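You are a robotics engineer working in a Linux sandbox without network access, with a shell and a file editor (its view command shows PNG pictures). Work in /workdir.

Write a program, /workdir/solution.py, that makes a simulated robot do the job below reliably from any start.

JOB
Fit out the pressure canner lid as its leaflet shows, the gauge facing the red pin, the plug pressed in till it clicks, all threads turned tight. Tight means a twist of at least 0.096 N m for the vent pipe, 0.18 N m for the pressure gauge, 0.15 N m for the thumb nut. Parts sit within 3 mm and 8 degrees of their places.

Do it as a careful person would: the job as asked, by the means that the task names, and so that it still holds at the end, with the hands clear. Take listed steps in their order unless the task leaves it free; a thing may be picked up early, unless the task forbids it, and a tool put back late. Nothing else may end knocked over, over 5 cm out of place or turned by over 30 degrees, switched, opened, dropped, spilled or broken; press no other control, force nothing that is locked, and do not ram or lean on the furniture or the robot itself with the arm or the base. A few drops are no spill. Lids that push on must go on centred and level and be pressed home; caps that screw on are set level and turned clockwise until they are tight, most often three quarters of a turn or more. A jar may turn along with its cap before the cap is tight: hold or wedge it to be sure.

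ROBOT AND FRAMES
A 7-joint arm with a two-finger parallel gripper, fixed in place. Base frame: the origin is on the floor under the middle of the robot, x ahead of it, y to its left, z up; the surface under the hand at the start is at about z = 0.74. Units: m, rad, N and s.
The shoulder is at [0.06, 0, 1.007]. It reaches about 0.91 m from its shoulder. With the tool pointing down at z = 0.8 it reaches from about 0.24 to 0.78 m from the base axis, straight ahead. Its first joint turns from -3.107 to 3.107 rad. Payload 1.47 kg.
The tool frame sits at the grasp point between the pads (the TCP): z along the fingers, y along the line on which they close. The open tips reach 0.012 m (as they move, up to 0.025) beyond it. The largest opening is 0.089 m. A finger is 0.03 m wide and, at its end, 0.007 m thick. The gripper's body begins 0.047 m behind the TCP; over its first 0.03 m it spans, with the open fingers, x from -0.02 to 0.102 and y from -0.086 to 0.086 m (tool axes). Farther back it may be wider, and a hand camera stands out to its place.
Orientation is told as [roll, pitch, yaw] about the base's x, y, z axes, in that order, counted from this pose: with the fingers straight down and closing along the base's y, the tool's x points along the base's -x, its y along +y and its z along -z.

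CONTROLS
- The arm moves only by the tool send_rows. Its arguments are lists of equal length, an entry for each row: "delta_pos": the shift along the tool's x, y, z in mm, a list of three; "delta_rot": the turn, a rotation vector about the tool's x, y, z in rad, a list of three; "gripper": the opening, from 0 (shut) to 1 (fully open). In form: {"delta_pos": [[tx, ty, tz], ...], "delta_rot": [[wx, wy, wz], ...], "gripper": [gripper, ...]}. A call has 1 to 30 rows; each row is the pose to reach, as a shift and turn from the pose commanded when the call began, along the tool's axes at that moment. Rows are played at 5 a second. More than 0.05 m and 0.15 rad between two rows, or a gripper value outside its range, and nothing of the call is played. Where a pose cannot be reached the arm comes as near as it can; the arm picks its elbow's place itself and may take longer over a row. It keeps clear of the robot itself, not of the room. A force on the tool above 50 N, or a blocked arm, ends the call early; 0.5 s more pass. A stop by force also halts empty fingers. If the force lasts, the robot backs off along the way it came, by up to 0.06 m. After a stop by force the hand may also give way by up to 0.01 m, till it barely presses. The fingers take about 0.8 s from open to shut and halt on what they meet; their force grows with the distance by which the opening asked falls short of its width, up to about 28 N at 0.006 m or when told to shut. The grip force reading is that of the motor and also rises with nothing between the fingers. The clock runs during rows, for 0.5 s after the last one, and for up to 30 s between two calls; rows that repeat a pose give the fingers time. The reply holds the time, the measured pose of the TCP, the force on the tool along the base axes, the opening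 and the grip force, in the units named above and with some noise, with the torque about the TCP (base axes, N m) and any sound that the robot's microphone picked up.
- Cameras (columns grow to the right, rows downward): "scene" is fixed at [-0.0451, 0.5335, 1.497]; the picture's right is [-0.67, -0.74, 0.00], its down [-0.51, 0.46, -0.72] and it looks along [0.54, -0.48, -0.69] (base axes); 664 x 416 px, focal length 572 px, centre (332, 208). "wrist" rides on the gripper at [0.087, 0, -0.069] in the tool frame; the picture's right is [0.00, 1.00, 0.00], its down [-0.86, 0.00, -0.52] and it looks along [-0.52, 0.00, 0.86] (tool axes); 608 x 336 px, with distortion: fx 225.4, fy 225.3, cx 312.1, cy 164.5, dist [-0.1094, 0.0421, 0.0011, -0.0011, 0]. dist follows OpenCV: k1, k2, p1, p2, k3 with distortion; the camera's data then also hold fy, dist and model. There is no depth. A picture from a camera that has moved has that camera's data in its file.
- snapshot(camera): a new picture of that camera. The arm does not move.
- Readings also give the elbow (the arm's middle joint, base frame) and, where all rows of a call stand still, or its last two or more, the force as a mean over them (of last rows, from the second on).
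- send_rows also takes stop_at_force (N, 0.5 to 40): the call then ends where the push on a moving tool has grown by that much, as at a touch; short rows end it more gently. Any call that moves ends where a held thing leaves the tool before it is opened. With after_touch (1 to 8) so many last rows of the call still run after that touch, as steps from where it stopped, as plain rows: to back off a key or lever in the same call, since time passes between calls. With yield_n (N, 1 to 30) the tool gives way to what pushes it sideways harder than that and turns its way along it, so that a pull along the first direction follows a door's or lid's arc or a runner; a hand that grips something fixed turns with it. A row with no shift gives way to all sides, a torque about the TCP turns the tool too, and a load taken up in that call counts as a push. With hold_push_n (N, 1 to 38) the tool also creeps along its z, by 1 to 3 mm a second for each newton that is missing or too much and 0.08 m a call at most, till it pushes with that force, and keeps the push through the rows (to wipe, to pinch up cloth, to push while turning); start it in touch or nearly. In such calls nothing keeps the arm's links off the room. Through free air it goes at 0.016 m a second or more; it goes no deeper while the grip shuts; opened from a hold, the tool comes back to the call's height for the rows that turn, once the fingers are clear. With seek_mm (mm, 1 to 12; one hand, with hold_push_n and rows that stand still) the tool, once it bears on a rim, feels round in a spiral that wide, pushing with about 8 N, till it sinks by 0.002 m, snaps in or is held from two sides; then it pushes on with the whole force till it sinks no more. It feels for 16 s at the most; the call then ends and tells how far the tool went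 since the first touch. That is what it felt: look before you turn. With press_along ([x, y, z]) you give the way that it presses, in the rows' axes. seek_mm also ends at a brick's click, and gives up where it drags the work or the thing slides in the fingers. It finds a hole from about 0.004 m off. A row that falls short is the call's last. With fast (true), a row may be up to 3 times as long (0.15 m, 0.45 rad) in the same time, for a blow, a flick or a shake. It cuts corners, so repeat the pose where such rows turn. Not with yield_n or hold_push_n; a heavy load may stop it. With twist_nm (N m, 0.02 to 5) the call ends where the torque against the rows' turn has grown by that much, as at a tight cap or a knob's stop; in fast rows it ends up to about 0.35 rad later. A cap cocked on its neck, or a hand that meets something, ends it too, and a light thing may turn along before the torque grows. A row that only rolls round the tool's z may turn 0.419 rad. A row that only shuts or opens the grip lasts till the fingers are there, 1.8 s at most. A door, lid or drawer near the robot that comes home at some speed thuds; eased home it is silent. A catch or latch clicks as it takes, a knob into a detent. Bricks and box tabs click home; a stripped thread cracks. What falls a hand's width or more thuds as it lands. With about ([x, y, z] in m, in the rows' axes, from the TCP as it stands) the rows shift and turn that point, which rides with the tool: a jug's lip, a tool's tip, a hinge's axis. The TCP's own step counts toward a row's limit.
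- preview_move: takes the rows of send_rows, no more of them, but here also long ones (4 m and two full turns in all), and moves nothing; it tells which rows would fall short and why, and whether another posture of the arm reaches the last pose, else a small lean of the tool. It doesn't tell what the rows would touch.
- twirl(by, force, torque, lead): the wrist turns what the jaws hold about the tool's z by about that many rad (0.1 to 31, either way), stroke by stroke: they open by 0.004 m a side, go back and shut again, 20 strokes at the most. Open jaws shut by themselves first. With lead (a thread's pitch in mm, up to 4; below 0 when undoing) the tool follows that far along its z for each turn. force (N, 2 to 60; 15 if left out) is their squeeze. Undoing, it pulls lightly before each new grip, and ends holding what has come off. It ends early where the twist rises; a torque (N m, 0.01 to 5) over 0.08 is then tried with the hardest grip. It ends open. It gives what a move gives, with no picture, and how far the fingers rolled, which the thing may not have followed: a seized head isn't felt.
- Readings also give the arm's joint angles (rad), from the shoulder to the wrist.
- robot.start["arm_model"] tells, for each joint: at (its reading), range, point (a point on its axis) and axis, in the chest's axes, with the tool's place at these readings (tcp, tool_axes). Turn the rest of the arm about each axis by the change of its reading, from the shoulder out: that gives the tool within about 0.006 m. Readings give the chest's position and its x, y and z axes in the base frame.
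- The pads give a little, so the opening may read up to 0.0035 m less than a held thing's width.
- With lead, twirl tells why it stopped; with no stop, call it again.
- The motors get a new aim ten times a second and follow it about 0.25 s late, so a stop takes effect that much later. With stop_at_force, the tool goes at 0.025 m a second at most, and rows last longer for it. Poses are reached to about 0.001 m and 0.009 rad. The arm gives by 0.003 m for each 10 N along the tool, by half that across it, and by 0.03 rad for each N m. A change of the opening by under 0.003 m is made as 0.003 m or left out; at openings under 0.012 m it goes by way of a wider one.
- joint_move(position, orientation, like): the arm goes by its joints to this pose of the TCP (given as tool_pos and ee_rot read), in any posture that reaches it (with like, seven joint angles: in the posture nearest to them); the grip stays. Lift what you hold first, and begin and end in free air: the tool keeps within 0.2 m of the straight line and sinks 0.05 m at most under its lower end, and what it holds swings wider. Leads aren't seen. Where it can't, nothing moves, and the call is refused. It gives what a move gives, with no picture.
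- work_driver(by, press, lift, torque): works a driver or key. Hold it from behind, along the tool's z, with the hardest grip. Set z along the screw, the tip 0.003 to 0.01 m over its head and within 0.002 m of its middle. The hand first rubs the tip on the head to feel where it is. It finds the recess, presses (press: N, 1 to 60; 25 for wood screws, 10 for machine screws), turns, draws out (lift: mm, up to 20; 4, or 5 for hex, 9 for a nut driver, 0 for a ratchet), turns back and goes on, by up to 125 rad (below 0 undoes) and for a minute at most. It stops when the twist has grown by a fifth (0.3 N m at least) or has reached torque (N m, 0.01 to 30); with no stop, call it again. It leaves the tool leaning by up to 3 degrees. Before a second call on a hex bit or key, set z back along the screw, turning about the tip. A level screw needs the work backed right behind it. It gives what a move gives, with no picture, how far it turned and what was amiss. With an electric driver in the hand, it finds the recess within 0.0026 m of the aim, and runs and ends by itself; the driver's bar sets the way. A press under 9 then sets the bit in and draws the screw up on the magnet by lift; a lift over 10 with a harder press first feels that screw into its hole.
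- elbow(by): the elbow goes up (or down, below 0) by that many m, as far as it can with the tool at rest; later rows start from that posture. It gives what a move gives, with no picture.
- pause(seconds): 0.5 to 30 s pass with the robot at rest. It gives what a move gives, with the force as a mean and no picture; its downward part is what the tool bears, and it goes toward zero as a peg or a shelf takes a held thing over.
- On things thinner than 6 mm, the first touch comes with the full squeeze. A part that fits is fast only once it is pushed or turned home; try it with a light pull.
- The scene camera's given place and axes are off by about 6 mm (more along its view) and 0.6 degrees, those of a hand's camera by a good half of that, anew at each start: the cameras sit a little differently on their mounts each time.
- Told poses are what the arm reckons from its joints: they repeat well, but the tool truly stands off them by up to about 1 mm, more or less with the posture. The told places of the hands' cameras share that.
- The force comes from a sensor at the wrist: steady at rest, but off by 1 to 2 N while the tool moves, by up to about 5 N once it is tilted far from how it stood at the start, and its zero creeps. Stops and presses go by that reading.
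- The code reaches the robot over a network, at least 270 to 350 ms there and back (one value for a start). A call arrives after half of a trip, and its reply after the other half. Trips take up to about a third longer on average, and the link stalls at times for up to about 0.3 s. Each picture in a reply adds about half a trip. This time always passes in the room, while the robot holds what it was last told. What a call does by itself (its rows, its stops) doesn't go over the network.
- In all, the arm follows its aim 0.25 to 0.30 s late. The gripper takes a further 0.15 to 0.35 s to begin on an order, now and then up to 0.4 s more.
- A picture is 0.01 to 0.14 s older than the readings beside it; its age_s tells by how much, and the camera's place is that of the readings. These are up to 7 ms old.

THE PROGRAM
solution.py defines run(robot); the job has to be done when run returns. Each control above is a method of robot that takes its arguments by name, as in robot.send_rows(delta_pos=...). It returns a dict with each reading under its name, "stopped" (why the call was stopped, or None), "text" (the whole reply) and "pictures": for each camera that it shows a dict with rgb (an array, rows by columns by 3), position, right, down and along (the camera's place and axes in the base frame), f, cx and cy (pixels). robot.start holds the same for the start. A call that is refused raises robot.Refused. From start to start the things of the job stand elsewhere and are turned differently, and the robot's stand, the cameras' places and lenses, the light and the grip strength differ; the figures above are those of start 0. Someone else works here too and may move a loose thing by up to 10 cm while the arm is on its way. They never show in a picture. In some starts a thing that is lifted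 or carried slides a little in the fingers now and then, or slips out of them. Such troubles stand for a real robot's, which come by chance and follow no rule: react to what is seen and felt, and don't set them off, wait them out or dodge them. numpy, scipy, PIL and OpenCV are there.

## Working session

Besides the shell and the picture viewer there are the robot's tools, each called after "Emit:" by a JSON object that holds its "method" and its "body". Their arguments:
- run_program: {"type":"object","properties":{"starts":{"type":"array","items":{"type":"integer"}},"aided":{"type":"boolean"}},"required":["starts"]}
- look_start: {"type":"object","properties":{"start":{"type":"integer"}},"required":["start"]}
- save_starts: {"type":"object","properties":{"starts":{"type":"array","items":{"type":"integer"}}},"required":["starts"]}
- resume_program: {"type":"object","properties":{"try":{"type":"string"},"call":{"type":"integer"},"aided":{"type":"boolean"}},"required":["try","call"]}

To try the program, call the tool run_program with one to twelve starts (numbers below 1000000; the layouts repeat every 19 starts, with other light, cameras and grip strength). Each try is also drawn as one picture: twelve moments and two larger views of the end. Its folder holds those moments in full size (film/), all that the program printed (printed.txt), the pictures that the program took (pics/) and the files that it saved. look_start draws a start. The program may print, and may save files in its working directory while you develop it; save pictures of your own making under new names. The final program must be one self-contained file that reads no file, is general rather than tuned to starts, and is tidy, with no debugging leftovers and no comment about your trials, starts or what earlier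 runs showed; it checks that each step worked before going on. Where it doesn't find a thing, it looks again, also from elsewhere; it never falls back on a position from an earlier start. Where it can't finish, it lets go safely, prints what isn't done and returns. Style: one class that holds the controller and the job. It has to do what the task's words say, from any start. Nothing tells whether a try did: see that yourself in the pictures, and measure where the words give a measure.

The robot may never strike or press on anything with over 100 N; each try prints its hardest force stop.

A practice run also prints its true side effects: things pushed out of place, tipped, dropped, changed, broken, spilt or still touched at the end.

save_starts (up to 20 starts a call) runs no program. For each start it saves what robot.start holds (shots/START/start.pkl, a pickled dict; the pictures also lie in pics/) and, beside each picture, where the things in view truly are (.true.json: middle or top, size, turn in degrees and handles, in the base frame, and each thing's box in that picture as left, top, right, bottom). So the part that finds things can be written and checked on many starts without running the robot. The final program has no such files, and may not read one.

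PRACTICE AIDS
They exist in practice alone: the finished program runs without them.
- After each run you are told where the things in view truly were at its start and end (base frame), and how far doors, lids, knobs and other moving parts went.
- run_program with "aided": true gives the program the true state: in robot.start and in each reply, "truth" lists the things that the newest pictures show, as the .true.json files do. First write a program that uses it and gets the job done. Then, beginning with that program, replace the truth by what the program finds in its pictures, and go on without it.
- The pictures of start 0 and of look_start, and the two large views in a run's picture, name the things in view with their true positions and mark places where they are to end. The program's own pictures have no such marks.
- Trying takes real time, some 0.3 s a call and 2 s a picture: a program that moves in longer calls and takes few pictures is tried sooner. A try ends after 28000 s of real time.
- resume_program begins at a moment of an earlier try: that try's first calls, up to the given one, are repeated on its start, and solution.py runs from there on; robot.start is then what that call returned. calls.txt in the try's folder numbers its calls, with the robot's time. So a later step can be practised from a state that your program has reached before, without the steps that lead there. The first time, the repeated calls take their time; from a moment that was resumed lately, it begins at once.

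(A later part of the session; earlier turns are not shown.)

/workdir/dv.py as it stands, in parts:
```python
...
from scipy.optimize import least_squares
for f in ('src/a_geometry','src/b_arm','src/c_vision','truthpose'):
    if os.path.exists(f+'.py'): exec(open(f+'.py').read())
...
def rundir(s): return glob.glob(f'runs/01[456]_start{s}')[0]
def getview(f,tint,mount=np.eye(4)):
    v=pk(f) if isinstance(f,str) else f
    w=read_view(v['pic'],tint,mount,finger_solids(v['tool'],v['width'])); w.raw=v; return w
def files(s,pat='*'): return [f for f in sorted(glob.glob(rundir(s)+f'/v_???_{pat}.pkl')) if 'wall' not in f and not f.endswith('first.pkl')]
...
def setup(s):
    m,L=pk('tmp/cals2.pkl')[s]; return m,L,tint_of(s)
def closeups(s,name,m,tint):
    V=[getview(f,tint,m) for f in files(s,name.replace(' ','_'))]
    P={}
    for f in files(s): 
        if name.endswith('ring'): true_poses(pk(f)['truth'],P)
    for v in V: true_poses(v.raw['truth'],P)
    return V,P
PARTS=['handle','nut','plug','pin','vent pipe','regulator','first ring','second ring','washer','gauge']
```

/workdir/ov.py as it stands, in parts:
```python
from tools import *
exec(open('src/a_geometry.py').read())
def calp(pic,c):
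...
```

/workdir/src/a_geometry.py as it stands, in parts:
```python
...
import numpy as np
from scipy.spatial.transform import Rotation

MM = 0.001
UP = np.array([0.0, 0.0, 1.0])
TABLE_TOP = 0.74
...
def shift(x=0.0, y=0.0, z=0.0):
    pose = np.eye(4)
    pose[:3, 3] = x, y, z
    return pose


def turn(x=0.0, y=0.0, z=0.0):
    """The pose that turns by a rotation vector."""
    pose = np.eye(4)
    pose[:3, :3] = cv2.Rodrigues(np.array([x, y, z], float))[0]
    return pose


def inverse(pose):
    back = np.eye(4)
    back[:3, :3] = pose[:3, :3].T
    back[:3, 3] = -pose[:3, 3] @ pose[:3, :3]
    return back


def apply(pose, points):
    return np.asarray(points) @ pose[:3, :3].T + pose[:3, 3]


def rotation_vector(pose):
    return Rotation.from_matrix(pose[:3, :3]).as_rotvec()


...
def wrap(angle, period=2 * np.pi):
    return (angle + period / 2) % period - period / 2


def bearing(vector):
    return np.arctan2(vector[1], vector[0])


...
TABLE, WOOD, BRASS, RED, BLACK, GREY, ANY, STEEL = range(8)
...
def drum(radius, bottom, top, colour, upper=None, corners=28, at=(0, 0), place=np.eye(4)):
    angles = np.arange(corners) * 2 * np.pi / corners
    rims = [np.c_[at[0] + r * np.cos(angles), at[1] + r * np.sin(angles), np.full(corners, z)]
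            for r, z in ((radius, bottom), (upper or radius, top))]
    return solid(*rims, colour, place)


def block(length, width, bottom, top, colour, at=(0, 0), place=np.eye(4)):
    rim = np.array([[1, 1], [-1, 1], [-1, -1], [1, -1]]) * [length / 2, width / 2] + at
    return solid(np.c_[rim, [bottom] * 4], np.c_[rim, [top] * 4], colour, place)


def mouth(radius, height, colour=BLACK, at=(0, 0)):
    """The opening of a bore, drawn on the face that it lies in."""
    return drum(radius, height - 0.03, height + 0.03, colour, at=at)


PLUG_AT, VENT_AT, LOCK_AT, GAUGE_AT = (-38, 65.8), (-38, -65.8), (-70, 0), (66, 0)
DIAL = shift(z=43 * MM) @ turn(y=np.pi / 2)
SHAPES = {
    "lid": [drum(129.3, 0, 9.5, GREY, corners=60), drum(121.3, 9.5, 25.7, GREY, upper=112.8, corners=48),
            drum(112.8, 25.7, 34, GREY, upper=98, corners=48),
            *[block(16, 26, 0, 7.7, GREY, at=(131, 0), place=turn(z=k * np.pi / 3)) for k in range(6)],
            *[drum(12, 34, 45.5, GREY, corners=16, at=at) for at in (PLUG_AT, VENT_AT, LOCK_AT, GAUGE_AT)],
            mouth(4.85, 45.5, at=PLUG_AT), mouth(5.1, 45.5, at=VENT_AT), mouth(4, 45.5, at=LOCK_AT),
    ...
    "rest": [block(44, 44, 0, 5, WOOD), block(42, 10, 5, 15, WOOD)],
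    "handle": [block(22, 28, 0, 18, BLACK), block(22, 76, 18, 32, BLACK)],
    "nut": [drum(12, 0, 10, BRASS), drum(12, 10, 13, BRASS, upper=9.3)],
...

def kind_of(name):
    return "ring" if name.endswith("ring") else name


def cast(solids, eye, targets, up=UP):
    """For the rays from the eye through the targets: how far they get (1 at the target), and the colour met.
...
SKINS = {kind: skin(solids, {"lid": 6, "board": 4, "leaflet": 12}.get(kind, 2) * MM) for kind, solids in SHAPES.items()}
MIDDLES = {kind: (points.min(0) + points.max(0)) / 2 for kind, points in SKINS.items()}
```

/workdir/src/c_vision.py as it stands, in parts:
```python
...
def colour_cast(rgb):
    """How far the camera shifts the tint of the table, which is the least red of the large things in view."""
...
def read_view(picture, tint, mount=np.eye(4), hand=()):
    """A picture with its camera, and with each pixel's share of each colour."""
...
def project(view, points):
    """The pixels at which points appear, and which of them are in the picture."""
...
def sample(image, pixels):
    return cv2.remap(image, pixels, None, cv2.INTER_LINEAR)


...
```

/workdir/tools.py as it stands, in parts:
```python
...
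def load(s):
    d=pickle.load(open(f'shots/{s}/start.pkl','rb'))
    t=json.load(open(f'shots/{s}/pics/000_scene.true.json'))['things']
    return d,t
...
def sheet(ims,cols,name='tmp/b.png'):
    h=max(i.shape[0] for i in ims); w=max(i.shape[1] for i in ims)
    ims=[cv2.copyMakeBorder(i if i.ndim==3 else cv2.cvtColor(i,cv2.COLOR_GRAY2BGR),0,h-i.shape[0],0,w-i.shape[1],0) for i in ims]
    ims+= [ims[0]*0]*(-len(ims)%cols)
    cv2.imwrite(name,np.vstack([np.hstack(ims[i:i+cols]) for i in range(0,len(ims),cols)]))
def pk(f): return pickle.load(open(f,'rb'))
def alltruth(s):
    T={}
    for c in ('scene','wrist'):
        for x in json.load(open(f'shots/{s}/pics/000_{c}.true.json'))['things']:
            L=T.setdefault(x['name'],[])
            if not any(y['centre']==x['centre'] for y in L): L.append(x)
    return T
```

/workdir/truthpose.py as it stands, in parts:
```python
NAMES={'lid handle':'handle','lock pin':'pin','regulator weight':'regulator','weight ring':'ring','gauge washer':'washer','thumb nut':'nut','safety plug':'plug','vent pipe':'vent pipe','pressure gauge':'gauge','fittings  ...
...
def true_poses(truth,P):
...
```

View /workdir/tmp/b.png

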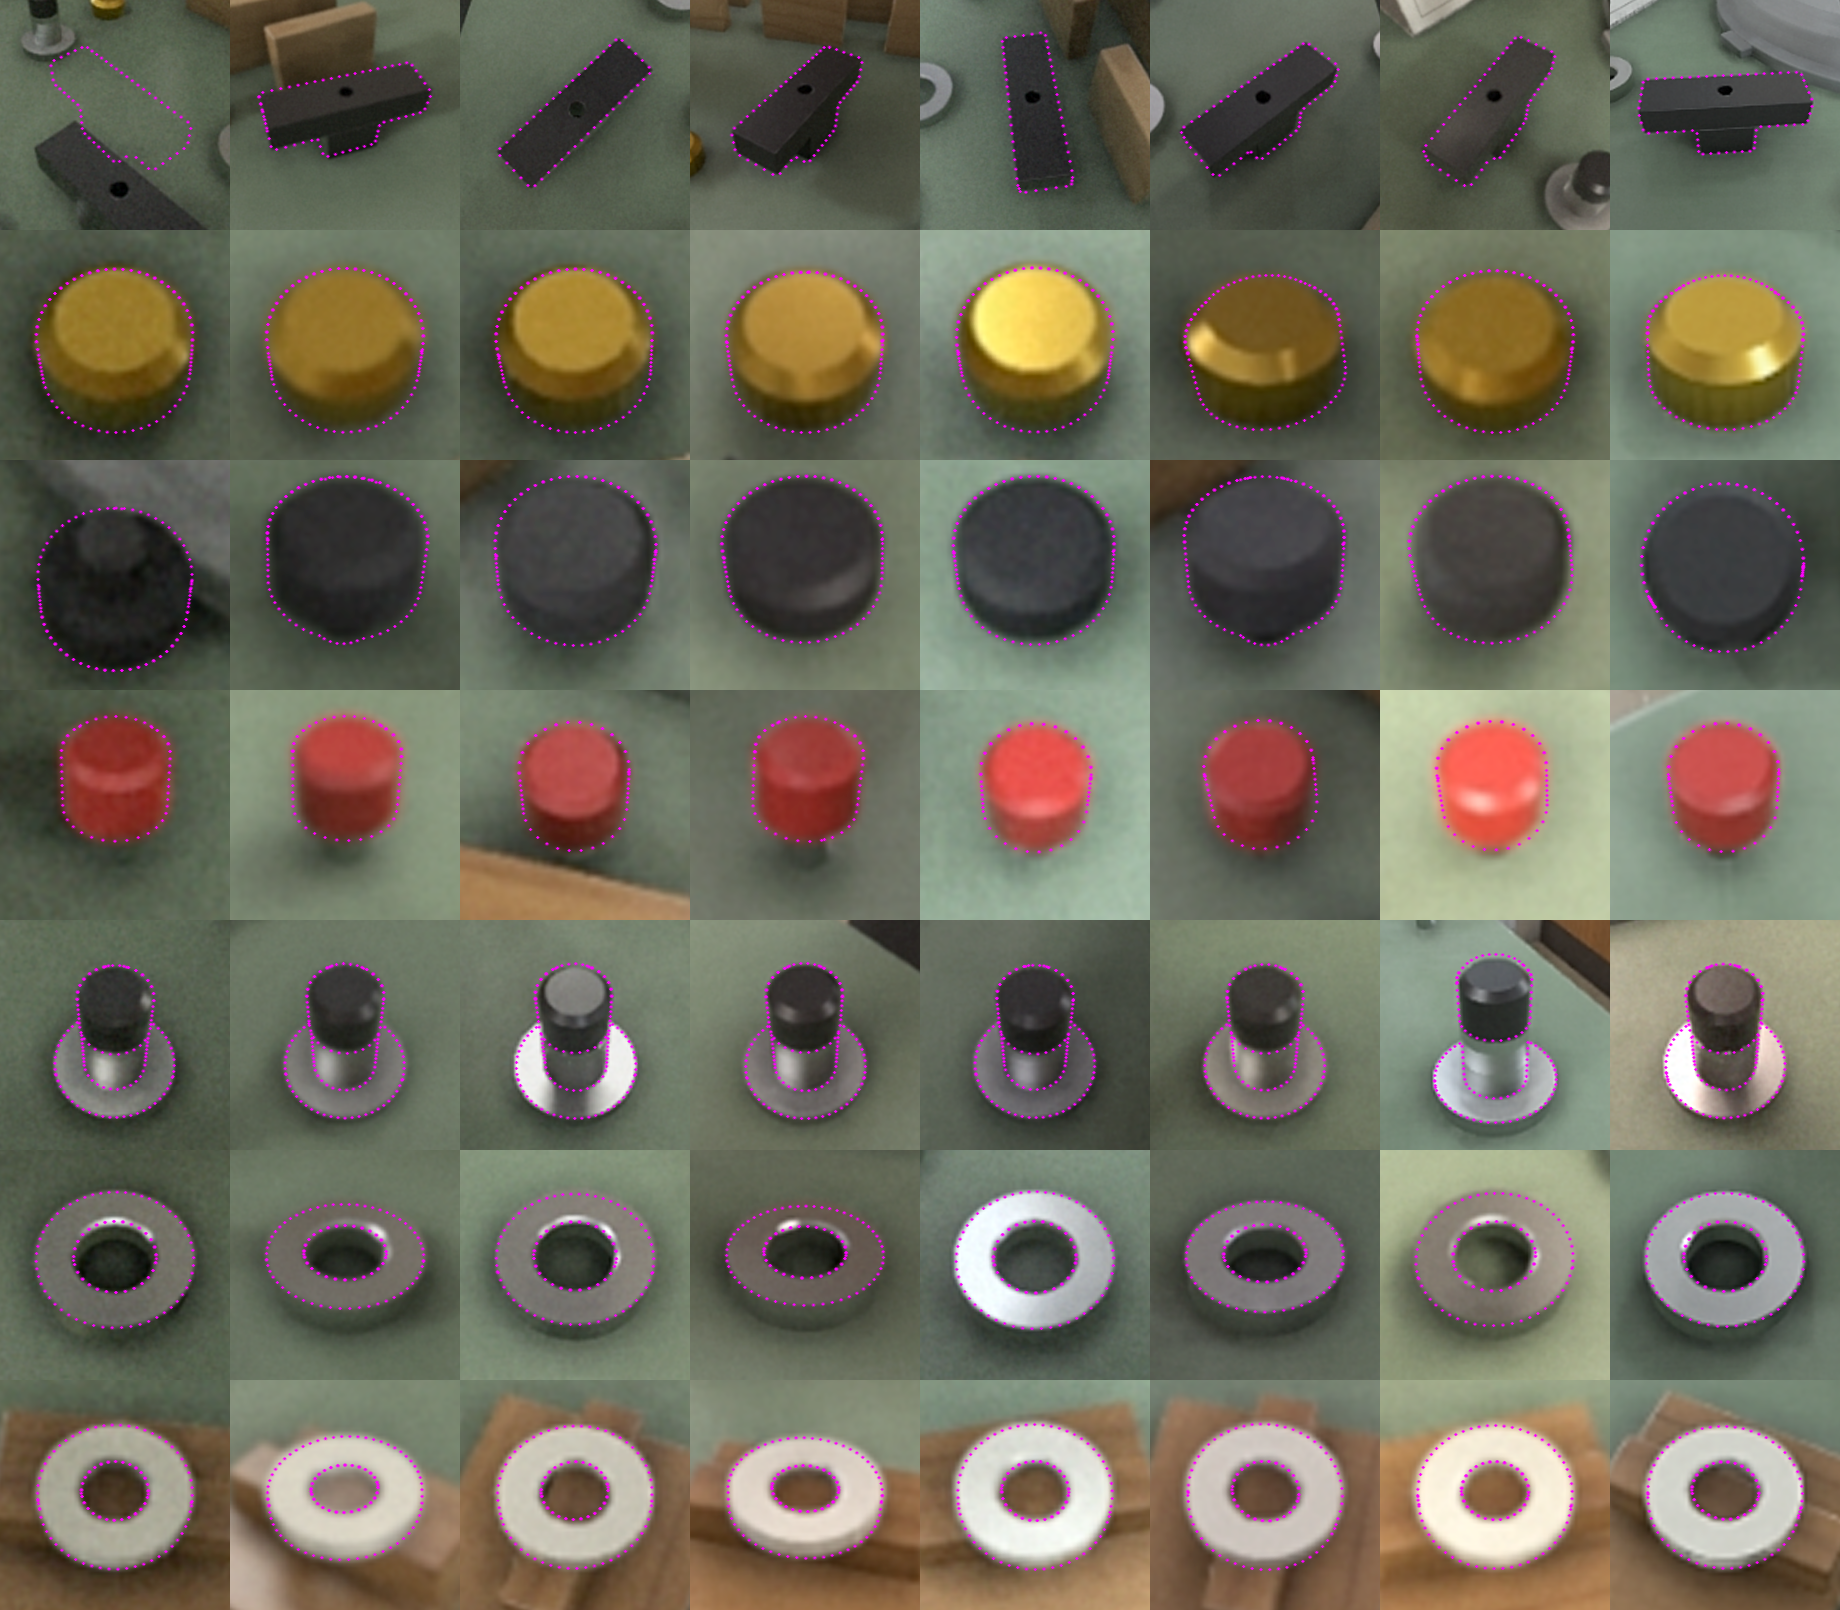

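```bash
cd /workdir && cat > t10.py <<'E'
from dv import *
DEF={
'handle':(lambda p:[block(p[0],p[1],0,p[2],BLACK),block(p[3],p[4],p[2],p[5],BLACK)],[22,28,18,22,76,32]),
'vent pipe':(lambda p:[drum(p[0],0,p[1],BRASS),drum(p[2],p[1],p[3],BRASS,corners=6,place=turn(z=np.pi/6)),drum(p[4],p[3],p[5],BRASS)],[4.2,6,11,17,3.4,42]),
'regulator':(lambda p:[drum(p[0],0,p[1],STEEL),drum(p[2],p[1],p[3],STEEL),drum(p[4],p[3],p[5],BLACK),drum(p[4],p[5],p[6],BLACK,upper=p[7])],[17,5,8.7,26,9,38,40,7.5]),
'first ring':(lambda p:[drum(p[0],0,9,STEEL),mouth(p[1],9,ANY),mouth(p[1],0,ANY)],[19,10]),
'washer':(lambda p:[drum(p[0],0,p[2],GREY),mouth(p[1],p[2],ANY),mouth(p[1],0,ANY)],[12,5.2,3]),
'nut':(lambda p:[drum(p[0],0,p[1],BRASS),drum(p[0],p[1],p[2],BRASS,upper=p[3])],[12,10,13,9.3]),
'gauge':(lambda p:[drum(p[0],p[7],p[1],BRASS,corners=6),drum(p[2],p[1],18,BRASS),drum(p[3],-p[4],10,STEEL,corners=40,place=DIAL),drum(p[5],-p[6],-p[4],STEEL,upper=p[3],corners=40,place=DIAL)],[11,12,5,26,8.5,24.5,10,0]),
'plug':(lambda p:[drum(p[0],0,p[1],BLACK),drum(p[2],p[1],17.5,BLACK),drum(p[2],17.5,19,BLACK,upper=p[3])],[4.2,9,10,8.5]),
'pin':(lambda p:[drum(3.3,0,p[0],STEEL),drum(p[1],p[0],21,RED),drum(p[1],21,22,RED,upper=p[2])],[11,7.5,6.5]),
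}
for name in sys.argv[1].split(','):
    f,p=DEF[name]; p=np.array(p,float); k=kind_of(name); SHAPES[k]=f(p); D=[]
    for s in range(101,119):
        m,L,tint=setup(s); V,P=closeups(s,name,m,tint)
        if len(V)<2 or name not in P: continue
        T=P[name]
        if name.endswith('ring'):
            v=V[0]; T=min([P[n] for n in P if n.endswith('ring')],key=lambda p:np.linalg.norm(project(v,p[None,:3,3])[0][0]-v.centre))
        D.append([V,fit(V,k,T,FREE)[0]])
    def sc(p):
        SHAPES[k]=f(p); return np.mean([fit(V,k,T,FREE,(2,))[1] for V,T in D])
    best=sc(p); print(name,p,best)
    for it,st in enumerate((0.5,0.5,0.5,0.25,0.25)):
        for i in range(len(p)):
            for d in (st,-st):
                q=p.copy(); q[i]+=d; x=sc(q)
                if x>best+0.001: best,p=x,q; break
        SHAPES[k]=f(p)
        for d in D: d[1]=fit(d[0],k,d[1],FREE,(2,2))[0]
        best=sc(p)
    print('  ->',p,best,'z',np.array([T[2,3]/MM-740 for V,T in D]).round(1),flush=True)
E
(OMP_NUM_THREADS=1 python3 t10.py "handle,vent pipe,washer,plug,pin" > tmp/o1.txt &  OMP_NUM_THREADS=1 python3 t10.py "regulator,first ring,nut,gauge" > tmp/o2.txt; wait); cat tmp/o1.txt tmp/o2.txt
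```

```text
handle [22. 28. 18. 22. 76. 32.] 0.3388646074089133
  -> [21.5 26.  18.5 21.5 75.  32. ] 0.3865828376983096 z [-0.2  0.3  0.5  0.7  0.   0.3 -0.1  0.4  0.7 -0.3  0.2  0.4  0.4  0.1  0.8  0.7  0.6]
vent pipe [ 4.2  6.  11.  17.   3.4 42. ] 0.4342106630966274
  -> [ 3.2  6.5 11.  16.5  3.4 41.5] 0.4799948814482643 z [10.5 10.1 10.4 10.3 10.1  9.3  6.1  9.7  6.9 10.   9.6 10.  10.1  5.4  6.4 10.3 10.5 10. ]
washer [12.   5.2  3. ] 0.6347069084528381
  -> [12.25  5.45  1.5 ] 0.6782224559164988 z [16.7 16.5 16.5 16.9 16.3 15.7 16.3 16.8 16.7 16.8 16.9 17.4 16.9 16.7 16.6 16.8 16.8 17. ]
plug [ 4.2  9.  10.   8.5] 0.6904339116679858
  -> [ 3.2   9.75 10.    8.5 ] 0.7138008126338706 z [-0.5 -0.1  0.   0.2 -0.1 -0.  -0.3  0.1 -0.1  0.2 20.2  0.8  0.1 20.  -0.1  0.3 -0.  -0.2]
pin [11.   7.5  6.5] 0.6745519211701647
  -> [11.75  7.5   6.5 ] 0.6927264131959091 z [-0.3  0.   0.1  0.4 -0.7 -0.5 -0.4 -0.3  0.3 -0.6 -0.4  0.4 -0.3 -0.3 -0.5 -0.3  0.1  0.6]
regulator [17.   5.   8.7 26.   9.  38.  40.   7.5] 0.4935459433317212
  -> [17.    6.    8.7  26.25  8.75 38.   39.5   7.5 ] 0.5436199318916117 z [-0.2  0.4  0.3 -0.2  0.2  0.4  0.3  0.8  0.4  0.4  0.7 -0.   0.3  0.5  0.8  0.5]
first ring [19. 10.] 0.5910559377676974
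  -> [19.    9.75] 0.6058171233327307 z [-0.8 -0.1  0.   0.5 -0.2 -0.6 -0.1  0.3  0.1  0.3  0.1  0.3  0.2  0.1 -0.3 -0.2  0.5  0.4]
nut [12.  10.  13.   9.3] 0.5579650339213356
  -> [12.    9.25 12.75  9.3 ] 0.5740595685459726 z [0.6 0.5 0.7 0.7 0.5 0.7 0.2 0.6 0.6 0.9 0.2 1.3 0.1 0.8 1.  0.9 0.4 1. ]
gauge [11.  12.   5.  26.   8.5 24.5 10.   0. ] 0.4919685726258341
  -> [11.5 11.   6.  26.   9.  24.5 10.   0. ] 0.5309330494390797 z [30.6  9.4 28.4 28.3 10.1 18.3 27.7 27.1 10.6 27.9 28.4 10.3 28.4 10.9  9.7 27.6 27.6 28.7]
```

```bash
cd /workdir && python3 - <<'E'
s=open('src/a_geometry.py').read()
a=s.index('    "handle": ['); b=s.index('}\n\n\ndef kind_of')
s=s[:a]+'''    "handle": [block(21.5, 26, 0, 18.5, BLACK), block(21.5, 75, 18.5, 32, BLACK)],
    "nut": [drum(12, 0, 9.7, BRASS), drum(12, 9.7, 13.2, BRASS, upper=9.3)],
    "plug": [drum(3.8, 0, 9.5, BLACK), drum(10, 9.5, 17.5, BLACK), drum(10, 17.5, 19, BLACK, upper=8.5)],
    "pin": [drum(3.3, 0, 11.5, STEEL), drum(7.5, 11.5, 21, RED), drum(7.5, 21, 22, RED, upper=6.5)],
    "vent pipe": [drum(3.6, 0, 6.5, BRASS), drum(11, 6.5, 16.7, BRASS, corners=6), drum(3.4, 16.7, 41.7, BRASS)],
    "regulator": [drum(17, 0, 6.2, STEEL), drum(8.7, 6.2, 26.4, STEEL), drum(8.8, 26.4, 38.2, BLACK), drum(8.8, 38.2, 40, BLACK, upper=7.5)],
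    "ring": [drum(19, 0, 9, STEEL), mouth(9.8, 9, ANY), mouth(9.8, 0, ANY)],
    "washer": [drum(12.2, 1.3, 3, GREY), mouth(5.4, 3, ANY)],
    "gauge": [drum(11.4, 0, 11, BRASS, corners=6), drum(5.8, 11, 18, BRASS),
              drum(26, -8.8, 10, STEEL, corners=40, place=DIAL), drum(24.5, -10, -8.8, STEEL, upper=26, corners=40, place=DIAL)],
'''+s[b:]
open('src/a_geometry.py','w').write(s)
E
python3 - <<'E'
from dv import *
for s in range(100,119):
    m,L,tint=setup(s); st=pk(rundir(s)+'/start.pkl'); P={}
    true_poses(st['truth'],P)
    for f in files(s)[:10]: true_poses(pk(f)['truth'],P)
    Li=inverse(L)
    print(s%19,'lid',L[:2,3].round(3),'az %.0f bearing %.0f'%(np.degrees(bearing(L[:3,0])),np.degrees(bearing(L[:3,3]))),'tcp',np.round(st['tool_pos'],2),' '.join('%s(%.0f,%.0f)'%(k[:4],*(apply(Li@P[k],MIDDLES[kind_of(k)])[:2]/MM)) for k in PARTS+['board'] if k in P), 'byaw %.0f'%np.degrees(bearing((Li@P['board'])[:3,0])) if 'board' in P else '')
E
```

```text
5 lid [0.372 0.386] az 45 bearing 46 tcp [0.28 0.37 1.07] hand(92,162) nut(-35,280) plug(13,-137) pin(184,-241) vent(99,-264) regu(-33,223) firs(-121,261) seco(113,236) wash(-126,182) gaug(99,-199) boar(19,-200) byaw 0
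6 lid [0.486 0.06 ] az -0 bearing 7 tcp [ 0.46 -0.06  1.01] hand(111,285) nut(-150,285) plug(118,-188) pin(-173,-99) vent(2,-141) regu(-14,201) firs(48,193) seco(0,273) wash(-113,213) gaug(-175,-175) boar(-37,-191) byaw 7
7 lid [0.371 0.456] az 45 bearing 51 tcp [-0.01  0.53  1.07] hand(98,239) nut(40,286) plug(53,-250) pin(-29,-158) vent(-150,-185) regu(-99,265) firs(-156,173) seco(0,218) wash(-78,186) gaug(97,-264) boar(21,-199) byaw 0
8 lid [0.441 0.385] az 45 bearing 41 tcp [0.02 0.36 1.03] hand(59,232) nut(4,201) plug(-183,-80) pin(103,-156) vent(-101,-259) regu(-169,244) firs(-52,258) seco(126,173) wash(-130,171) gaug(-66,-204) boar(18,-225) byaw -3
9 lid [0.337 0.421] az 45 bearing 51 tcp [-0.03  0.49  1.01] hand(99,291) nut(-25,288) plug(-185,-115) pin(-83,-158) vent(-163,-47) regu(203,292) firs(61,236) seco(121,206) wash(-163,200) gaug(-61,-204) boar(21,-217) byaw 1
10 lid [0.442 0.316] az 45 bearing 36 tcp [0.25 0.29 1.08] hand(23,254) nut(118,248) plug(-25,-247) pin(65,-252) vent(110,-257) regu(-73,280) firs(66,198) seco(187,260) wash(-137,201) gaug(-150,-223) boar(-4,-194) byaw 1
11 lid [0.441 0.385] az 45 bearing 41 tcp [-0.08  0.47  1.03] hand(83,208) nut(-122,264) plug(-47,-263) pin(-187,-170) vent(-72,-153) regu(27,206) firs(-179,-32) seco(209,273) wash(-179,166) gaug(101,-200) boar(21,-201) byaw 0
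12 lid [0.341 0.485] az 90 bearing 55 tcp [0.15 0.41 1.03] hand(32,196) nut(-171,119) plug(10,-249) pin(-195,-36) vent(-41,-241) regu(-172,57) firs(120,195) seco(242,262) wash(-69,196) gaug(70,-172) boar(19,-199) byaw -0
13 lid [0.3   0.456] az 45 bearing 57 tcp [0.17 0.32 1.  ] hand(161,284) nut(16,201) plug(-141,-208) pin(-189,-204) vent(97,-253) regu(-178,86) firs(71,197) seco(-6,279) wash(-81,207) gaug(48,-202) boar(20,-200) byaw -0
14 lid [0.443 0.385] az 45 bearing 41 tcp [0.42 0.1  1.02] hand(-184,195) nut(-72,254) plug(-192,-239) pin(-172,-192) vent(-52,-227) regu(206,272) firs(123,197) seco(33,198) wash(-41,193) gaug(154,-233) boar(19,-183) byaw 1
15 lid [0.486 0.011] az 0 bearing 1 tcp [ 0.46 -0.07  1.  ] hand(-43,271) nut(117,200) plug(146,-251) pin(-170,-45) vent(-12,-257) regu(141,271) firs(33,177) seco(208,285) wash(-120,196) gaug(84,-176) boar(19,-201) byaw -0
16 lid [0.407 0.349] az 45 bearing 41 tcp [0.4  0.35 1.05] hand(118,244) nut(-32,180) plug(30,-262) pin(211,-235) vent(-37,-267) regu(-131,255) firs(43,189) seco(-175,190) wash(-12,259) gaug(75,-208) boar(21,-199) byaw 0
17 lid [ 0.484 -0.04 ] az 0 bearing -5 tcp [ 0.37 -0.03  1.1 ] hand(160,272) nut(-146,173) plug(-172,-99) pin(-23,-152) vent(2,-254) regu(-4,265) firs(-182,44) seco(29,177) wash(-49,184) gaug(-127,-242) boar(20,-200) byaw -0
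18 lid [0.485 0.011] az -0 bearing 1 tcp [0.37 0.26 0.99] hand(-8,255) nut(130,252) plug(-140,-169) pin(161,-265) vent(-141,-241) regu(-163,176) firs(57,223) seco(-7,176) wash(-71,252) gaug(2,-230) boar(19,-207) byaw 3
0 lid [0.484 0.011] az 0 bearing 1 tcp [0.41 0.21 1.02] hand(-155,186) nut(-123,264) plug(-59,-146) pin(-189,-241) vent(-14,-173) regu(92,186) firs(18,205) seco(172,254) wash(-96,168) gaug(143,-257) boar(20,-208) byaw 1
1 lid [0.476 0.42 ] az 45 bearing 41 tcp [0.26 0.36 1.  ] hand(-74,265) nut(-191,75) plug(-135,-194) pin(111,-259) vent(39,-164) regu(-174,-77) firs(88,181) seco(-174,140) wash(20,200) gaug(-102,-258) boar(15,-200) byaw -2
2 lid [0.512 0.385] az 45 bearing 37 tcp [0.01 0.36 1.01] hand(-131,279) nut(-186,215) plug(15,-157) pin(-174,-233) vent(-176,36) regu(158,248) firs(51,251) seco(76,177) wash(-67,195) gaug(-84,-179) boar(24,-208) byaw -1
3 lid [0.406 0.42 ] az 45 bearing 46 tcp [0.14 0.41 1.  ] hand(-24,194) nut(29,220) plug(-184,1) pin(-193,46) vent(-71,-265) regu(-5,271) firs(166,255) seco(93,196) wash(-129,192) gaug(-50,-197) boar(-25,-182) byaw -2
4 lid [0.486 0.01 ] az -0 bearing 1 tcp [ 0.38 -0.12  1.06] hand(16,182) nut(47,291) plug(2,-260) pin(183,-241) vent(57,-251) regu(-141,273) firs(-193,178) seco(108,220) wash(-106,203) gaug(29,-195) boar(20,-200) byaw 0
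```

```bash
cd /workdir && python3 - <<'E'
from dv import *
ims=[]
for s in range(100,119):
    m,L,tint=setup(s); st=pk(rundir(s)+'/start.pkl'); P={}
    true_poses(st['truth'],P); oth={}
    for f in sorted(glob.glob(rundir(s)+'/v_*')):
        T=pk(f)['truth']; true_poses(T,P)
        for t in T:
            if t['name'] not in NAMES: oth[(t['name'],tuple(t['centre']))]=t
    Li=inverse(L)
    if 'leaflet' in P: print(s%19,'leaf',((Li@P['leaflet'])[:2,3]/MM).round(0),'%.1f'%np.degrees(bearing((Li@P['leaflet'])[:3,0])),end=' ')
    print([(k[0][:10],*(apply(Li,t['centre'])/MM).round(0).astype(int).tolist(),round(wrap(t['yaw']-np.degrees(bearing(L[:3,0])),180))) for k,t in oth.items()][:6])
    if s in (100,107,109,114,115,116): ims.append(st['pictures']['scene']['rgb'][...,::-1])
print(list(oth.values())[0])
sheet(ims,3)
E
```

```text
5 leaf [166.   1.] 0.0 [('long rail', -106, 330, 22, -90), ('short rail', 30, 331, 22, -90), ('short rail', 122, 331, 22, -90), ('long rail', -106, 375, 22, -90), ('long rail', 76, 376, 22, -90)]
6 leaf [166.  -0.] 0.0 [('short rail', 31, 330, 22, -90), ('short rail', 122, 330, 22, -90), ('long rail', -106, 330, 22, -90), ('long rail', -106, 375, 22, -90), ('long rail', 76, 375, 22, -90)]
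7 leaf [167.   1.] 0.1 [('long rail', -105, 330, 22, -90), ('short rail', 31, 331, 22, -90), ('long rail', -105, 375, 22, -90), ('short rail', 123, 330, 22, -90), ('long rail', 77, 376, 22, -90)]
8 leaf [168.  -0.] 0.0 [('long rail', -105, 330, 22, -90), ('short rail', 32, 330, 22, -90), ('long rail', -105, 375, 22, -90), ('short rail', 124, 331, 22, -90), ('long rail', 78, 375, 22, -90)]
9 leaf [166.   0.] 0.1 [('long rail', -106, 331, 22, -90), ('long rail', -106, 376, 22, -90), ('short rail', 31, 331, 22, -90), ('long rail', 75, 376, 22, -90), ('short rail', 122, 331, 22, -90), ('towel hold', -22, 540, 9, -90)]
10 leaf [166.  -1.] -0.1 [('long rail', -105, 330, 22, 90), ('short rail', 32, 330, 22, 90), ('short rail', 122, 330, 22, 90), ('long rail', -105, 375, 22, 90), ('long rail', 76, 374, 22, 90)]
11 leaf [162. -14.] -1.0 [('long rail', -105, 329, 22, -90), ('short rail', 32, 329, 22, -90), ('long rail', -104, 374, 22, -90), ('short rail', 124, 329, 22, -90), ('long rail', 78, 375, 22, -90)]
12 leaf [167.   1.] -0.0 [('short rail', 32, 331, 22, 90), ('long rail', -105, 331, 22, 90), ('short rail', 123, 331, 22, 90), ('long rail', -105, 376, 22, 90), ('long rail', 77, 376, 22, 90)]
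13 leaf [158. -10.] -1.1 [('long rail', -104, 330, 22, 90), ('short rail', 33, 329, 22, 90), ('short rail', 123, 329, 22, 90), ('long rail', -104, 375, 22, 90), ('long rail', 78, 375, 22, 90)]
14 leaf [163.  19.] 1.1 [('long rail', -107, 331, 22, -90), ('short rail', 30, 331, 22, -90), ('short rail', 122, 332, 22, -90), ('long rail', -107, 376, 22, -90), ('long rail', 76, 376, 22, -90)]
15 leaf [166.  -1.] -0.0 [('short rail', 31, 329, 22, 90), ('short rail', 122, 329, 22, 90), ('long rail', -106, 329, 22, 90), ('long rail', -106, 374, 22, 90), ('long rail', 76, 374, 22, 90)]
16 leaf [160.   9.] 0.1 [('long rail', -105, 331, 22, -90), ('short rail', 32, 331, 22, -90), ('short rail', 123, 331, 22, -90), ('long rail', -105, 376, 22, -90), ('long rail', 77, 376, 22, -90)]
17 leaf [168.  -1.] -0.1 [('short rail', 34, 330, 22, 90), ('short rail', 125, 330, 22, 90), ('long rail', -103, 330, 22, 90), ('long rail', -103, 375, 22, 90), ('long rail', 79, 375, 22, 90)]
18 leaf [160.  -1.] -1.0 [('long rail', -105, 329, 22, -90), ('short rail', 32, 329, 22, -90), ('short rail', 123, 329, 22, -90), ('long rail', -105, 374, 22, -90), ('long rail', 77, 374, 22, -90)]
0 leaf [168.  -1.] -0.1 [('short rail', 33, 329, 22, 90), ('long rail', -104, 329, 22, 90), ('short rail', 124, 329, 22, 90), ('long rail', -104, 374, 22, 90), ('long rail', 78, 374, 22, 90)]
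1 leaf [162.  35.] -0.9 [('long rail', -103, 330, 22, -90), ('short rail', 33, 330, 22, -90), ('short rail', 124, 330, 22, -90), ('long rail', -103, 375, 22, -90), ('long rail', 78, 375, 22, -90)]
2 leaf [162.  -4.] 0.1 [('long rail', -105, 330, 22, -90), ('long rail', -105, 375, 22, -90), ('short rail', 32, 330, 22, -90), ('long rail', 77, 375, 22, -90), ('short rail', 123, 331, 22, -90)]
3 leaf [161. -22.] -1.1 [('long rail', -104, 330, 22, 90), ('short rail', 33, 330, 22, 90), ('short rail', 124, 330, 22, 90), ('long rail', -104, 375, 22, 90), ('long rail', 78, 375, 22, 90)]
4 leaf [166.   1.] 0.1 [('long rail', -106, 330, 22, -90), ('short rail', 31, 330, 22, -90), ('short rail', 122, 331, 22, -90), ('long rail', -106, 375, 22, -90), ('long rail', 76, 375, 22, -90), ('towel hold', -22, 540, 9, -90)]
{'name': 'long rail', 'centre': [0.38, 0.34, 0.762], 'size': [0.014, 0.15, 0.045], 'yaw': -90.0, 'tilt': 0, 'foot_top_z': [0.74, 0.785]}
```

View /workdir/tmp/b.png

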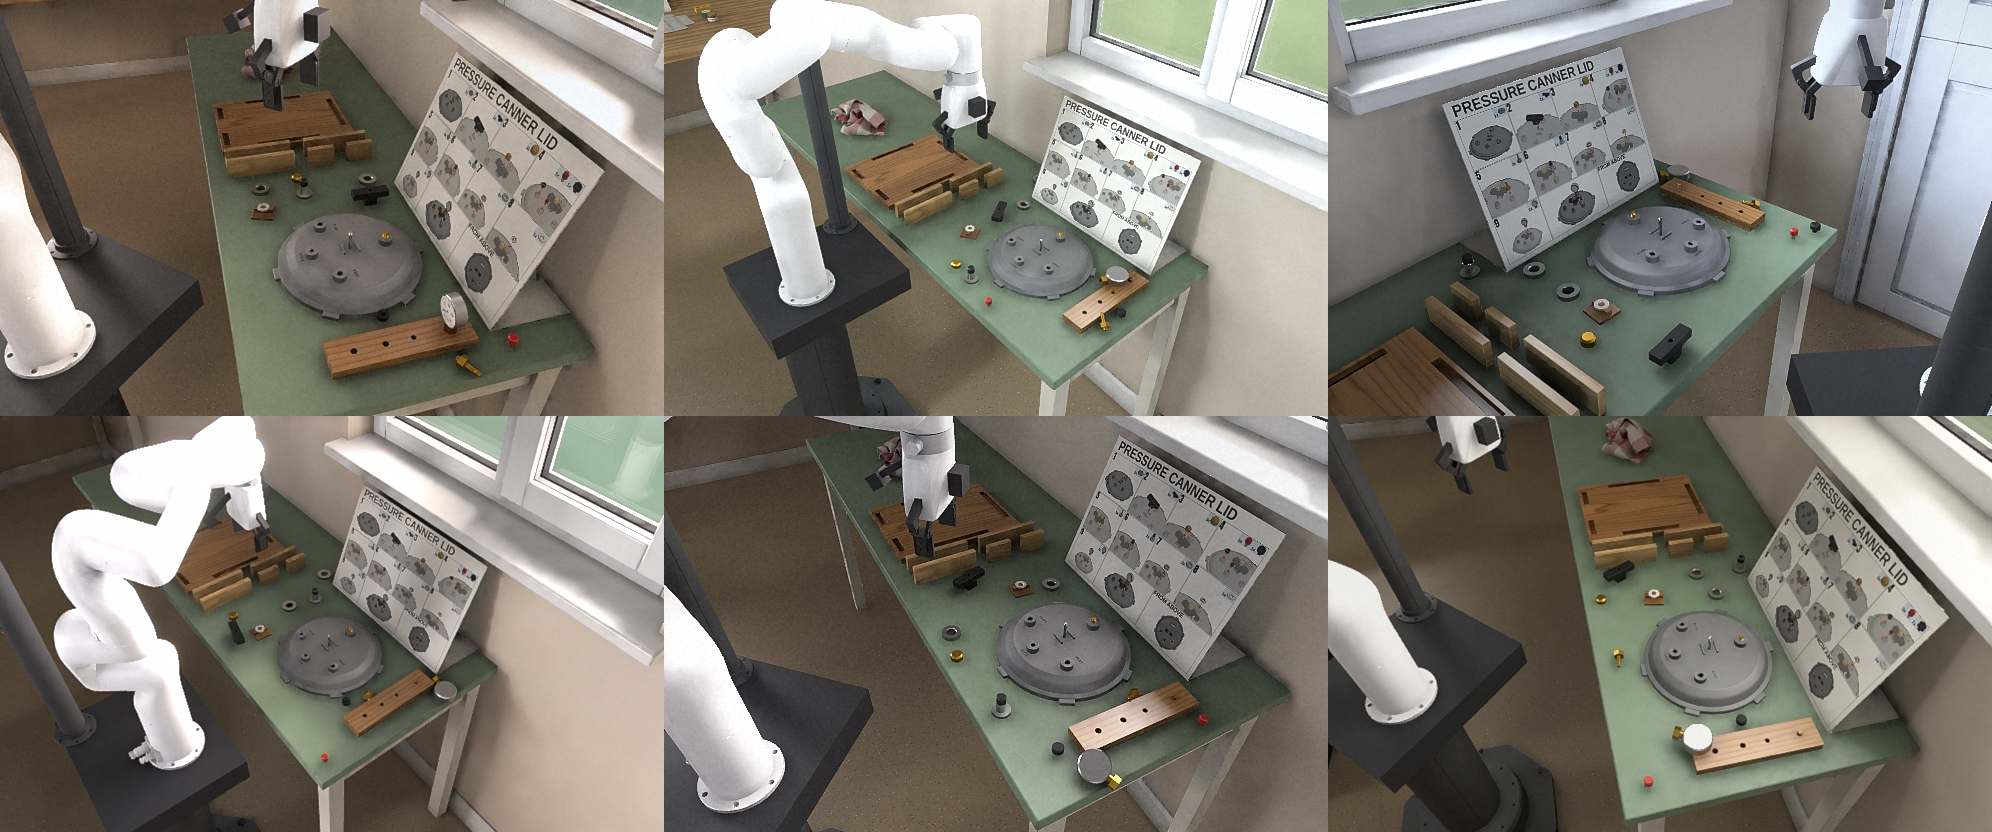

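```bash
cd /workdir && cat > src/c2_finding.py <<'E'


# ---------------------------------------------------------------- finding things

VOXEL = 3 * MM


def spot_lid(view):
    """The middle of the large grey disc that the table surrounds, and how plainly it shows (0 to 1)."""
    x, y = np.meshgrid(*[np.arange(-1, 1, 0.004)] * 2)
    plane = np.dstack([x, y, np.full_like(x, TABLE_TOP + 0.015)])
    pixels, inside = project(view, plane)
    shares = sample(view.shares, pixels) * inside[..., None]
    radius = 0.004 * np.hypot(*np.mgrid[-42:43, -42:43])
    disc, surround = radius < 0.125, (radius > 0.135) & (radius < 0.165)
    score = (cv2.filter2D(shares[..., GREY] + shares[..., BLACK], -1, disc / disc.sum())
             * cv2.filter2D(shares[..., TABLE], -1, surround / surround.sum()))
    return plane.reshape(-1, 3)[score.argmax()] - 0.015 * UP, score.max()


def orient_lid(view, middle):
    """The lid's pose near this middle at which its three bores and its brass stud show best."""
    offsets = np.mgrid[-12:13:2, -12:13:2, :1].reshape(3, -1).T * MM
    marks = np.array([[*PLUG_AT, 46], [*VENT_AT, 46], [*LOCK_AT, 46], [*GAUGE_AT, 53]]) * MM
    poses = [shift(*middle) @ turn(z=yaw) for yaw in np.radians(np.arange(0, 360, 2))]
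    shares = cv2.GaussianBlur(view.shares, (0, 0), 1.5)
    scores = []
    for pose in poses:
        seen = sample(shares, project(view, apply(pose, marks) + offsets[:, None])[0])
        scores.append((1 - seen[:, :3, GREY]).sum(1) + 2 * seen[:, 3, BRASS])
    yaw, offset = np.unravel_index(np.argmax(scores), np.shape(scores))
    return shift(*offsets[offset]) @ poses[yaw]


def covered(view, solids, pose=np.eye(4)):
    """The pixels of a view that these solids fill."""
    height, width = view.rgb.shape[:2]
    pixels = np.mgrid[1.5:height:4, 1.5:width:4][::-1].reshape(2, -1).T
    rays = cv2.undistortPoints(((pixels - view.centre) / view.focal)[:, None], np.eye(3), np.array(view.lens, float))[:, 0]
    camera = inverse(pose) @ view.camera
    depth = cast(solids, camera[:3, 3], apply(camera, np.c_[rays, np.ones(len(rays))]))[0]
    return cv2.resize(np.isfinite(depth).reshape(height // 4, -1).astype(np.float32), (width, height)) > 0.1


def fuse(views, frame, low, high, lid):
    """Divides a box into voxels, each with the mean colour shares that the views show for it."""
    counts = np.ceil((np.array(high) - low) / VOXEL).astype(int)
    points = apply(frame, low + VOXEL * np.indices(counts).transpose(1, 2, 3, 0)).astype(np.float32)
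    total, weights = np.zeros((*counts, GREY + 1), np.float32), np.full(counts, 4, np.float32)
    for view in views:
        shares, on_lid = view.shares.copy(), covered(view, SHAPES["lid"][:3], lid)
        shares[on_lid, TABLE] += shares[on_lid, GREY]
        shares[on_lid, GREY] = 0
        shares[covered(view, view.hand)] = 0
        pixels, inside = project(view, points.reshape(counts[0], -1, 3))
        seen = sample(shares, pixels).reshape(total.shape)
        weight = inside.reshape(counts) / ((points - view.camera[:3, 3].astype(np.float32)) ** 2).sum(3)
        total += seen * weight[..., None]
        weights += seen.sum(3) * weight
    return SimpleNamespace(frame=frame, points=points, shares=total / weights[..., None])


def stencil(kind, attitude):
    """Voxels on the top of a shape, which should show its colours, and voxels around it, which should not."""
    surface = apply(attitude, SKINS[kind])
    reach = int(np.abs(surface[:, :2]).max() / VOXEL) + 4
    cells = np.mgrid[-reach:reach + 1, -reach:reach + 1, :1].reshape(3, -1).T
    back = inverse(attitude)
    depth, colours = cast(SHAPES[kind], apply(back, 10 * UP), apply(back, cells * VOXEL), back[:3, 2])
    cells[:, 2] = np.round(10 * (1 - np.minimum(depth, 1.1)) / VOXEL - 0.3)
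    own = colours != ANY
    distance, nearest = distance_transform_edt(~own.reshape(2 * reach + 1, -1), return_indices=True)
    nearest, around = np.ravel_multi_index(nearest, distance.shape).ravel(), (distance.ravel() > 1) & (distance.ravel() < 3.1)
    cells[:, 2], colours = cells[nearest, 2], colours[nearest]
    weights = np.zeros(len(cells))
    for colour in np.unique(colours):
        inner, outer = own & (colours == colour), around & (colours == colour)
        weights += (inner / inner.sum() - outer / max(outer.sum(), 1)) * np.sqrt(inner.sum())
    picks = np.flatnonzero(weights)
    picks = picks[::len(picks) // 250 + 1]
    return cells[picks], colours[picks], weights[picks] / weights[picks].clip(0).sum()


def attitudes(kind):
    """The ways in which a shape may rest, at all turns about the vertical that look different."""
    for tilt, roll, yaws in RESTING[kind]:
        for yaw in yaws:
            yield turn(z=np.radians(yaw)) @ turn(y=np.radians(tilt)) @ turn(z=np.radians(roll))


ONCE, HALF, ROUND = [0], range(0, 180, 15), range(0, 360, 20)
RESTING = {
    "board": [(0, 0, range(0, 180, 5))],
    "rest": [(0, 0, range(0, 180, 15))],
    "handle": [(0, 0, HALF), (180, 0, HALF), (90, 0, ROUND), (35, 90, ROUND)],
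    "nut": [(0, 0, ONCE), (180, 0, ONCE), (90, 0, ROUND[::2])],
    "plug": [(0, 0, ONCE), (180, 0, ONCE), (90, 0, ROUND[::2]), (57, 0, ROUND[::2])],
    "pin": [(0, 0, ONCE), (180, 0, ONCE), (90, 0, ROUND[::2]), (70, 0, ROUND[::2])],
    "vent pipe": [(0, 0, ONCE), (90, 0, ROUND), (63, 0, ROUND), (107, 0, ROUND)],
    "regulator": [(0, 0, ONCE), (180, 0, ONCE), (104, 0, ROUND)],
    "ring": [(0, 0, ONCE)],
    "washer": [(0, 0, ONCE)],
    "gauge": [(0, 0, ROUND), (90, 0, ROUND), (90, 180, ROUND), (70, 0, ROUND), (110, 0, ROUND)],
}
STENCILS = {kind: [(attitude, *stencil(kind, attitude)) for attitude in attitudes(kind)] for kind in RESTING}


def guesses(volume, kind, floors):
    """Poses at which a shape matches the colours of the voxels, best first. The floors give the ground's height."""
    counts, found = np.array(volume.points.shape[:3]), []
    shares = volume.shares.reshape(-1)
    for attitude, cells, colours, weights in STENCILS[kind]:
        anchor = np.argmin(np.abs(cells[:, :2]).sum(1) + 1000 * (weights < weights.max()))
        spots = np.argwhere(volume.shares[..., colours[anchor]] > 0.4) - cells[anchor]
        spots = spots[np.all((spots[:, :2] >= 0) & (spots[:, :2] < counts[:2]), axis=1)]
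        points = volume.points[0, 0, 0] + VOXEL * spots @ volume.frame[:3, :3].T
        bottom = points[:, 2] + apply(attitude, SKINS[kind])[:, 2].min()
        resting = (bottom > floors[0][spots[:, 0], spots[:, 1]] - VOXEL) & (bottom < floors[1][spots[:, 0], spots[:, 1]] + VOXEL)
        spots, points = spots[resting], points[resting]
        voxels = np.ravel_multi_index(np.moveaxis(spots[:, None] + cells, 2, 0), counts, mode="clip")
        scores = shares[voxels * (GREY + 1) + colours] @ weights
        for _ in range(3):
            if len(scores):
                best = scores.argmax()
                pose = volume.frame @ attitude
                pose[:3, 3] = points[best]
                found.append((scores[best], pose))
                apart = np.linalg.norm(points - points[best], axis=1) > 0.015
                scores, points = scores[apart], points[apart]
    return sorted(found, key=lambda guess: -guess[0])
E
sed -i 's/^from scipy.spatial.transform import Rotation/from scipy.ndimage import distance_transform_edt, maximum_filter, minimum_filter\nfrom scipy.spatial.transform import Rotation/' src/a_geometry.py
sed -i "s#'src/c_vision','truthpose'#'src/c_vision','src/c2_finding','truthpose'#" dv.py
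cat > t11.py <<'E'
t0=__import__('time').time()
from dv import *
print('load',time.time()-t0)
for s in range(100,119):
    m,L,tint=setup(s); st=pk(rundir(s)+'/start.pkl')
    pic=st['pictures']['scene']; v=read_view(pic,colour_cast(pic['rgb'])); c,q=spot_lid(v)
    w=getview(files(s,'lid')[0],tint); c2,q2=spot_lid(w); t0=time.time(); L2=orient_lid(w,c2)
    print(s,colour_cast(pic['rgb']),(c-L[:3,3])/MM,'%.2f'%q,(c2-L[:3,3])/MM,'%.2f'%q2,(L2[:3,3]-L[:3,3])/MM,np.degrees(rotation_vector(inverse(L)@L2)[2]).round(1),round(time.time()-t0,2))
for s in range(19):
    st,_=load(s); T=alltruth(s); pic=st['pictures']['scene']; v=read_view(pic,colour_cast(pic['rgb'])); c,q=spot_lid(v)
    print(s,(c-setup(100+(s-100)%19)[1][:3,3])/MM,'%.2f'%q)
E
python3 t11.py
```

```text
load 1.172226905822754
100 [ 0.058 -0.042] [  7.91  -13.512   0.   ] 0.94 [-12.09    2.488   0.   ] 0.92 [-4.09   0.488  0.   ] 1.0 0.08
101 [-0.007 -0.028] [  2.326 -16.056   0.   ] 0.87 [-1.674 -0.056  0.   ] 0.91 [ 0.326 -2.056  0.   ] 0.0 0.05
102 [ 0.002 -0.023] [ 12.598 -15.554   0.   ] 0.94 [-11.402   8.446   0.   ] 0.93 [-3.402  4.446  0.   ] 1.1 0.05
103 [ 0.021 -0.03 ] [ 2.75  -0.807  0.   ] 0.95 [-1.25  -4.807  0.   ] 0.96 [ 2.75  -2.807  0.   ] -1.0 0.06
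104 [ 0.035 -0.028] [-5.028 -4.786  0.   ] 0.93 [-9.028  3.214  0.   ] 0.96 [-3.028 -0.786  0.   ] -0.9 0.05
105 [-0.042  0.023] [-2.03   4.301  0.   ] 0.94 [-14.03    0.301   0.   ] 0.92 [-4.03  -1.699  0.   ] 0.9 0.05
106 [ 0.053 -0.063] [  3.083 -17.261   0.   ] 0.86 [-4.917  6.739  0.   ] 0.90 [1.083 0.739 0.   ] -1.0 0.04
107 [-0.013 -0.009] [-4.627 -5.422  0.   ] 0.92 [-4.627  2.578  0.   ] 0.96 [-0.627  2.578  0.   ] -0.0 0.04
108 [ 0.054 -0.063] [-32.181   7.776   0.   ] 0.90 [-12.181  -4.224   0.   ] 0.93 [-4.181 -4.224  0.   ] 0.9 0.04
109 [-0.024  0.053] [-3.08  14.819  0.   ] 0.82 [-7.08  -1.181  0.   ] 0.88 [2.92  0.819 0.   ] 1.1 0.05
110 [ 0.04 -0.07] [-2.129 -6.699  0.   ] 0.91 [-2.129  1.301  0.   ] 0.96 [-0.129  3.301  0.   ] -0.0 0.05
111 [-0.011 -0.044] [-14.867  -0.875   0.   ] 0.92 [-6.867 -0.875  0.   ] 0.94 [-0.867 -0.875  0.   ] -0.9 0.05
112 [ 0.048 -0.058] [-0.135 -4.222  0.   ] 0.92 [-0.135 -8.222  0.   ] 0.94 [ 1.865 -2.222  0.   ] -0.1 0.05
113 [ 0.026 -0.017] [-17.181  -2.744   0.   ] 0.93 [-13.181   1.256   0.   ] 0.90 [-7.181 -0.744  0.   ] 0.0 0.05
114 [ 0.035 -0.008] [-0.455 -3.144  0.   ] 0.93 [-12.455   4.856   0.   ] 0.93 [-6.455  0.856  0.   ] -0.1 0.05
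115 [0.02  0.003] [ -0.061 -11.75    0.   ] 0.91 [-4.061  0.25   0.   ] 0.90 [3.939 0.25  0.   ] -0.9 0.05
116 [ 0.018 -0.036] [-20.28  -8.84   0.  ] 0.93 [-8.28 -0.84  0.  ] 0.95 [-2.28 -0.84  0.  ] 1.1 0.05
117 [ 0.057 -0.081] [-1.98  -0.145  0.   ] 0.84 [-5.98   3.855  0.   ] 0.85 [2.02  3.855 0.   ] -1.1 0.05
118 [-0.016 -0.006] [-13.578   2.281   0.   ] 0.93 [-5.578 -5.719  0.   ] 0.95 [-1.578 -3.719  0.   ] 0.1 0.05
0 [-4.455  4.856  0.   ] 0.93
1 [-8.061  0.25   0.   ] 0.93
2 [  3.72 -24.84   0.  ] 0.91
3 [-1.98   3.855  0.   ] 0.84
4 [10.422 10.281  0.   ] 0.91
5 [-0.09   2.488  0.   ] 0.93
6 [-13.674  -0.056   0.   ] 0.88
7 [-15.402   0.446   0.   ] 0.92
8 [ 6.75  -4.807  0.   ] 0.96
9 [6.972 3.214 0.   ] 0.92
10 [-2.03   8.301  0.   ] 0.92
11 [-4.917 -9.261  0.   ] 0.90
12 [  3.373 -13.422   0.   ] 0.94
13 [ 7.819 -0.224  0.   ] 0.92
14 [16.92  -5.181  0.   ] 0.89
15 [-10.129   9.301   0.   ] 0.92
16 [ 1.133 -8.875  0.   ] 0.94
17 [ -8.135 -16.222   0.   ] 0.89
18 [-5.181  5.256  0.   ] 0.86
```

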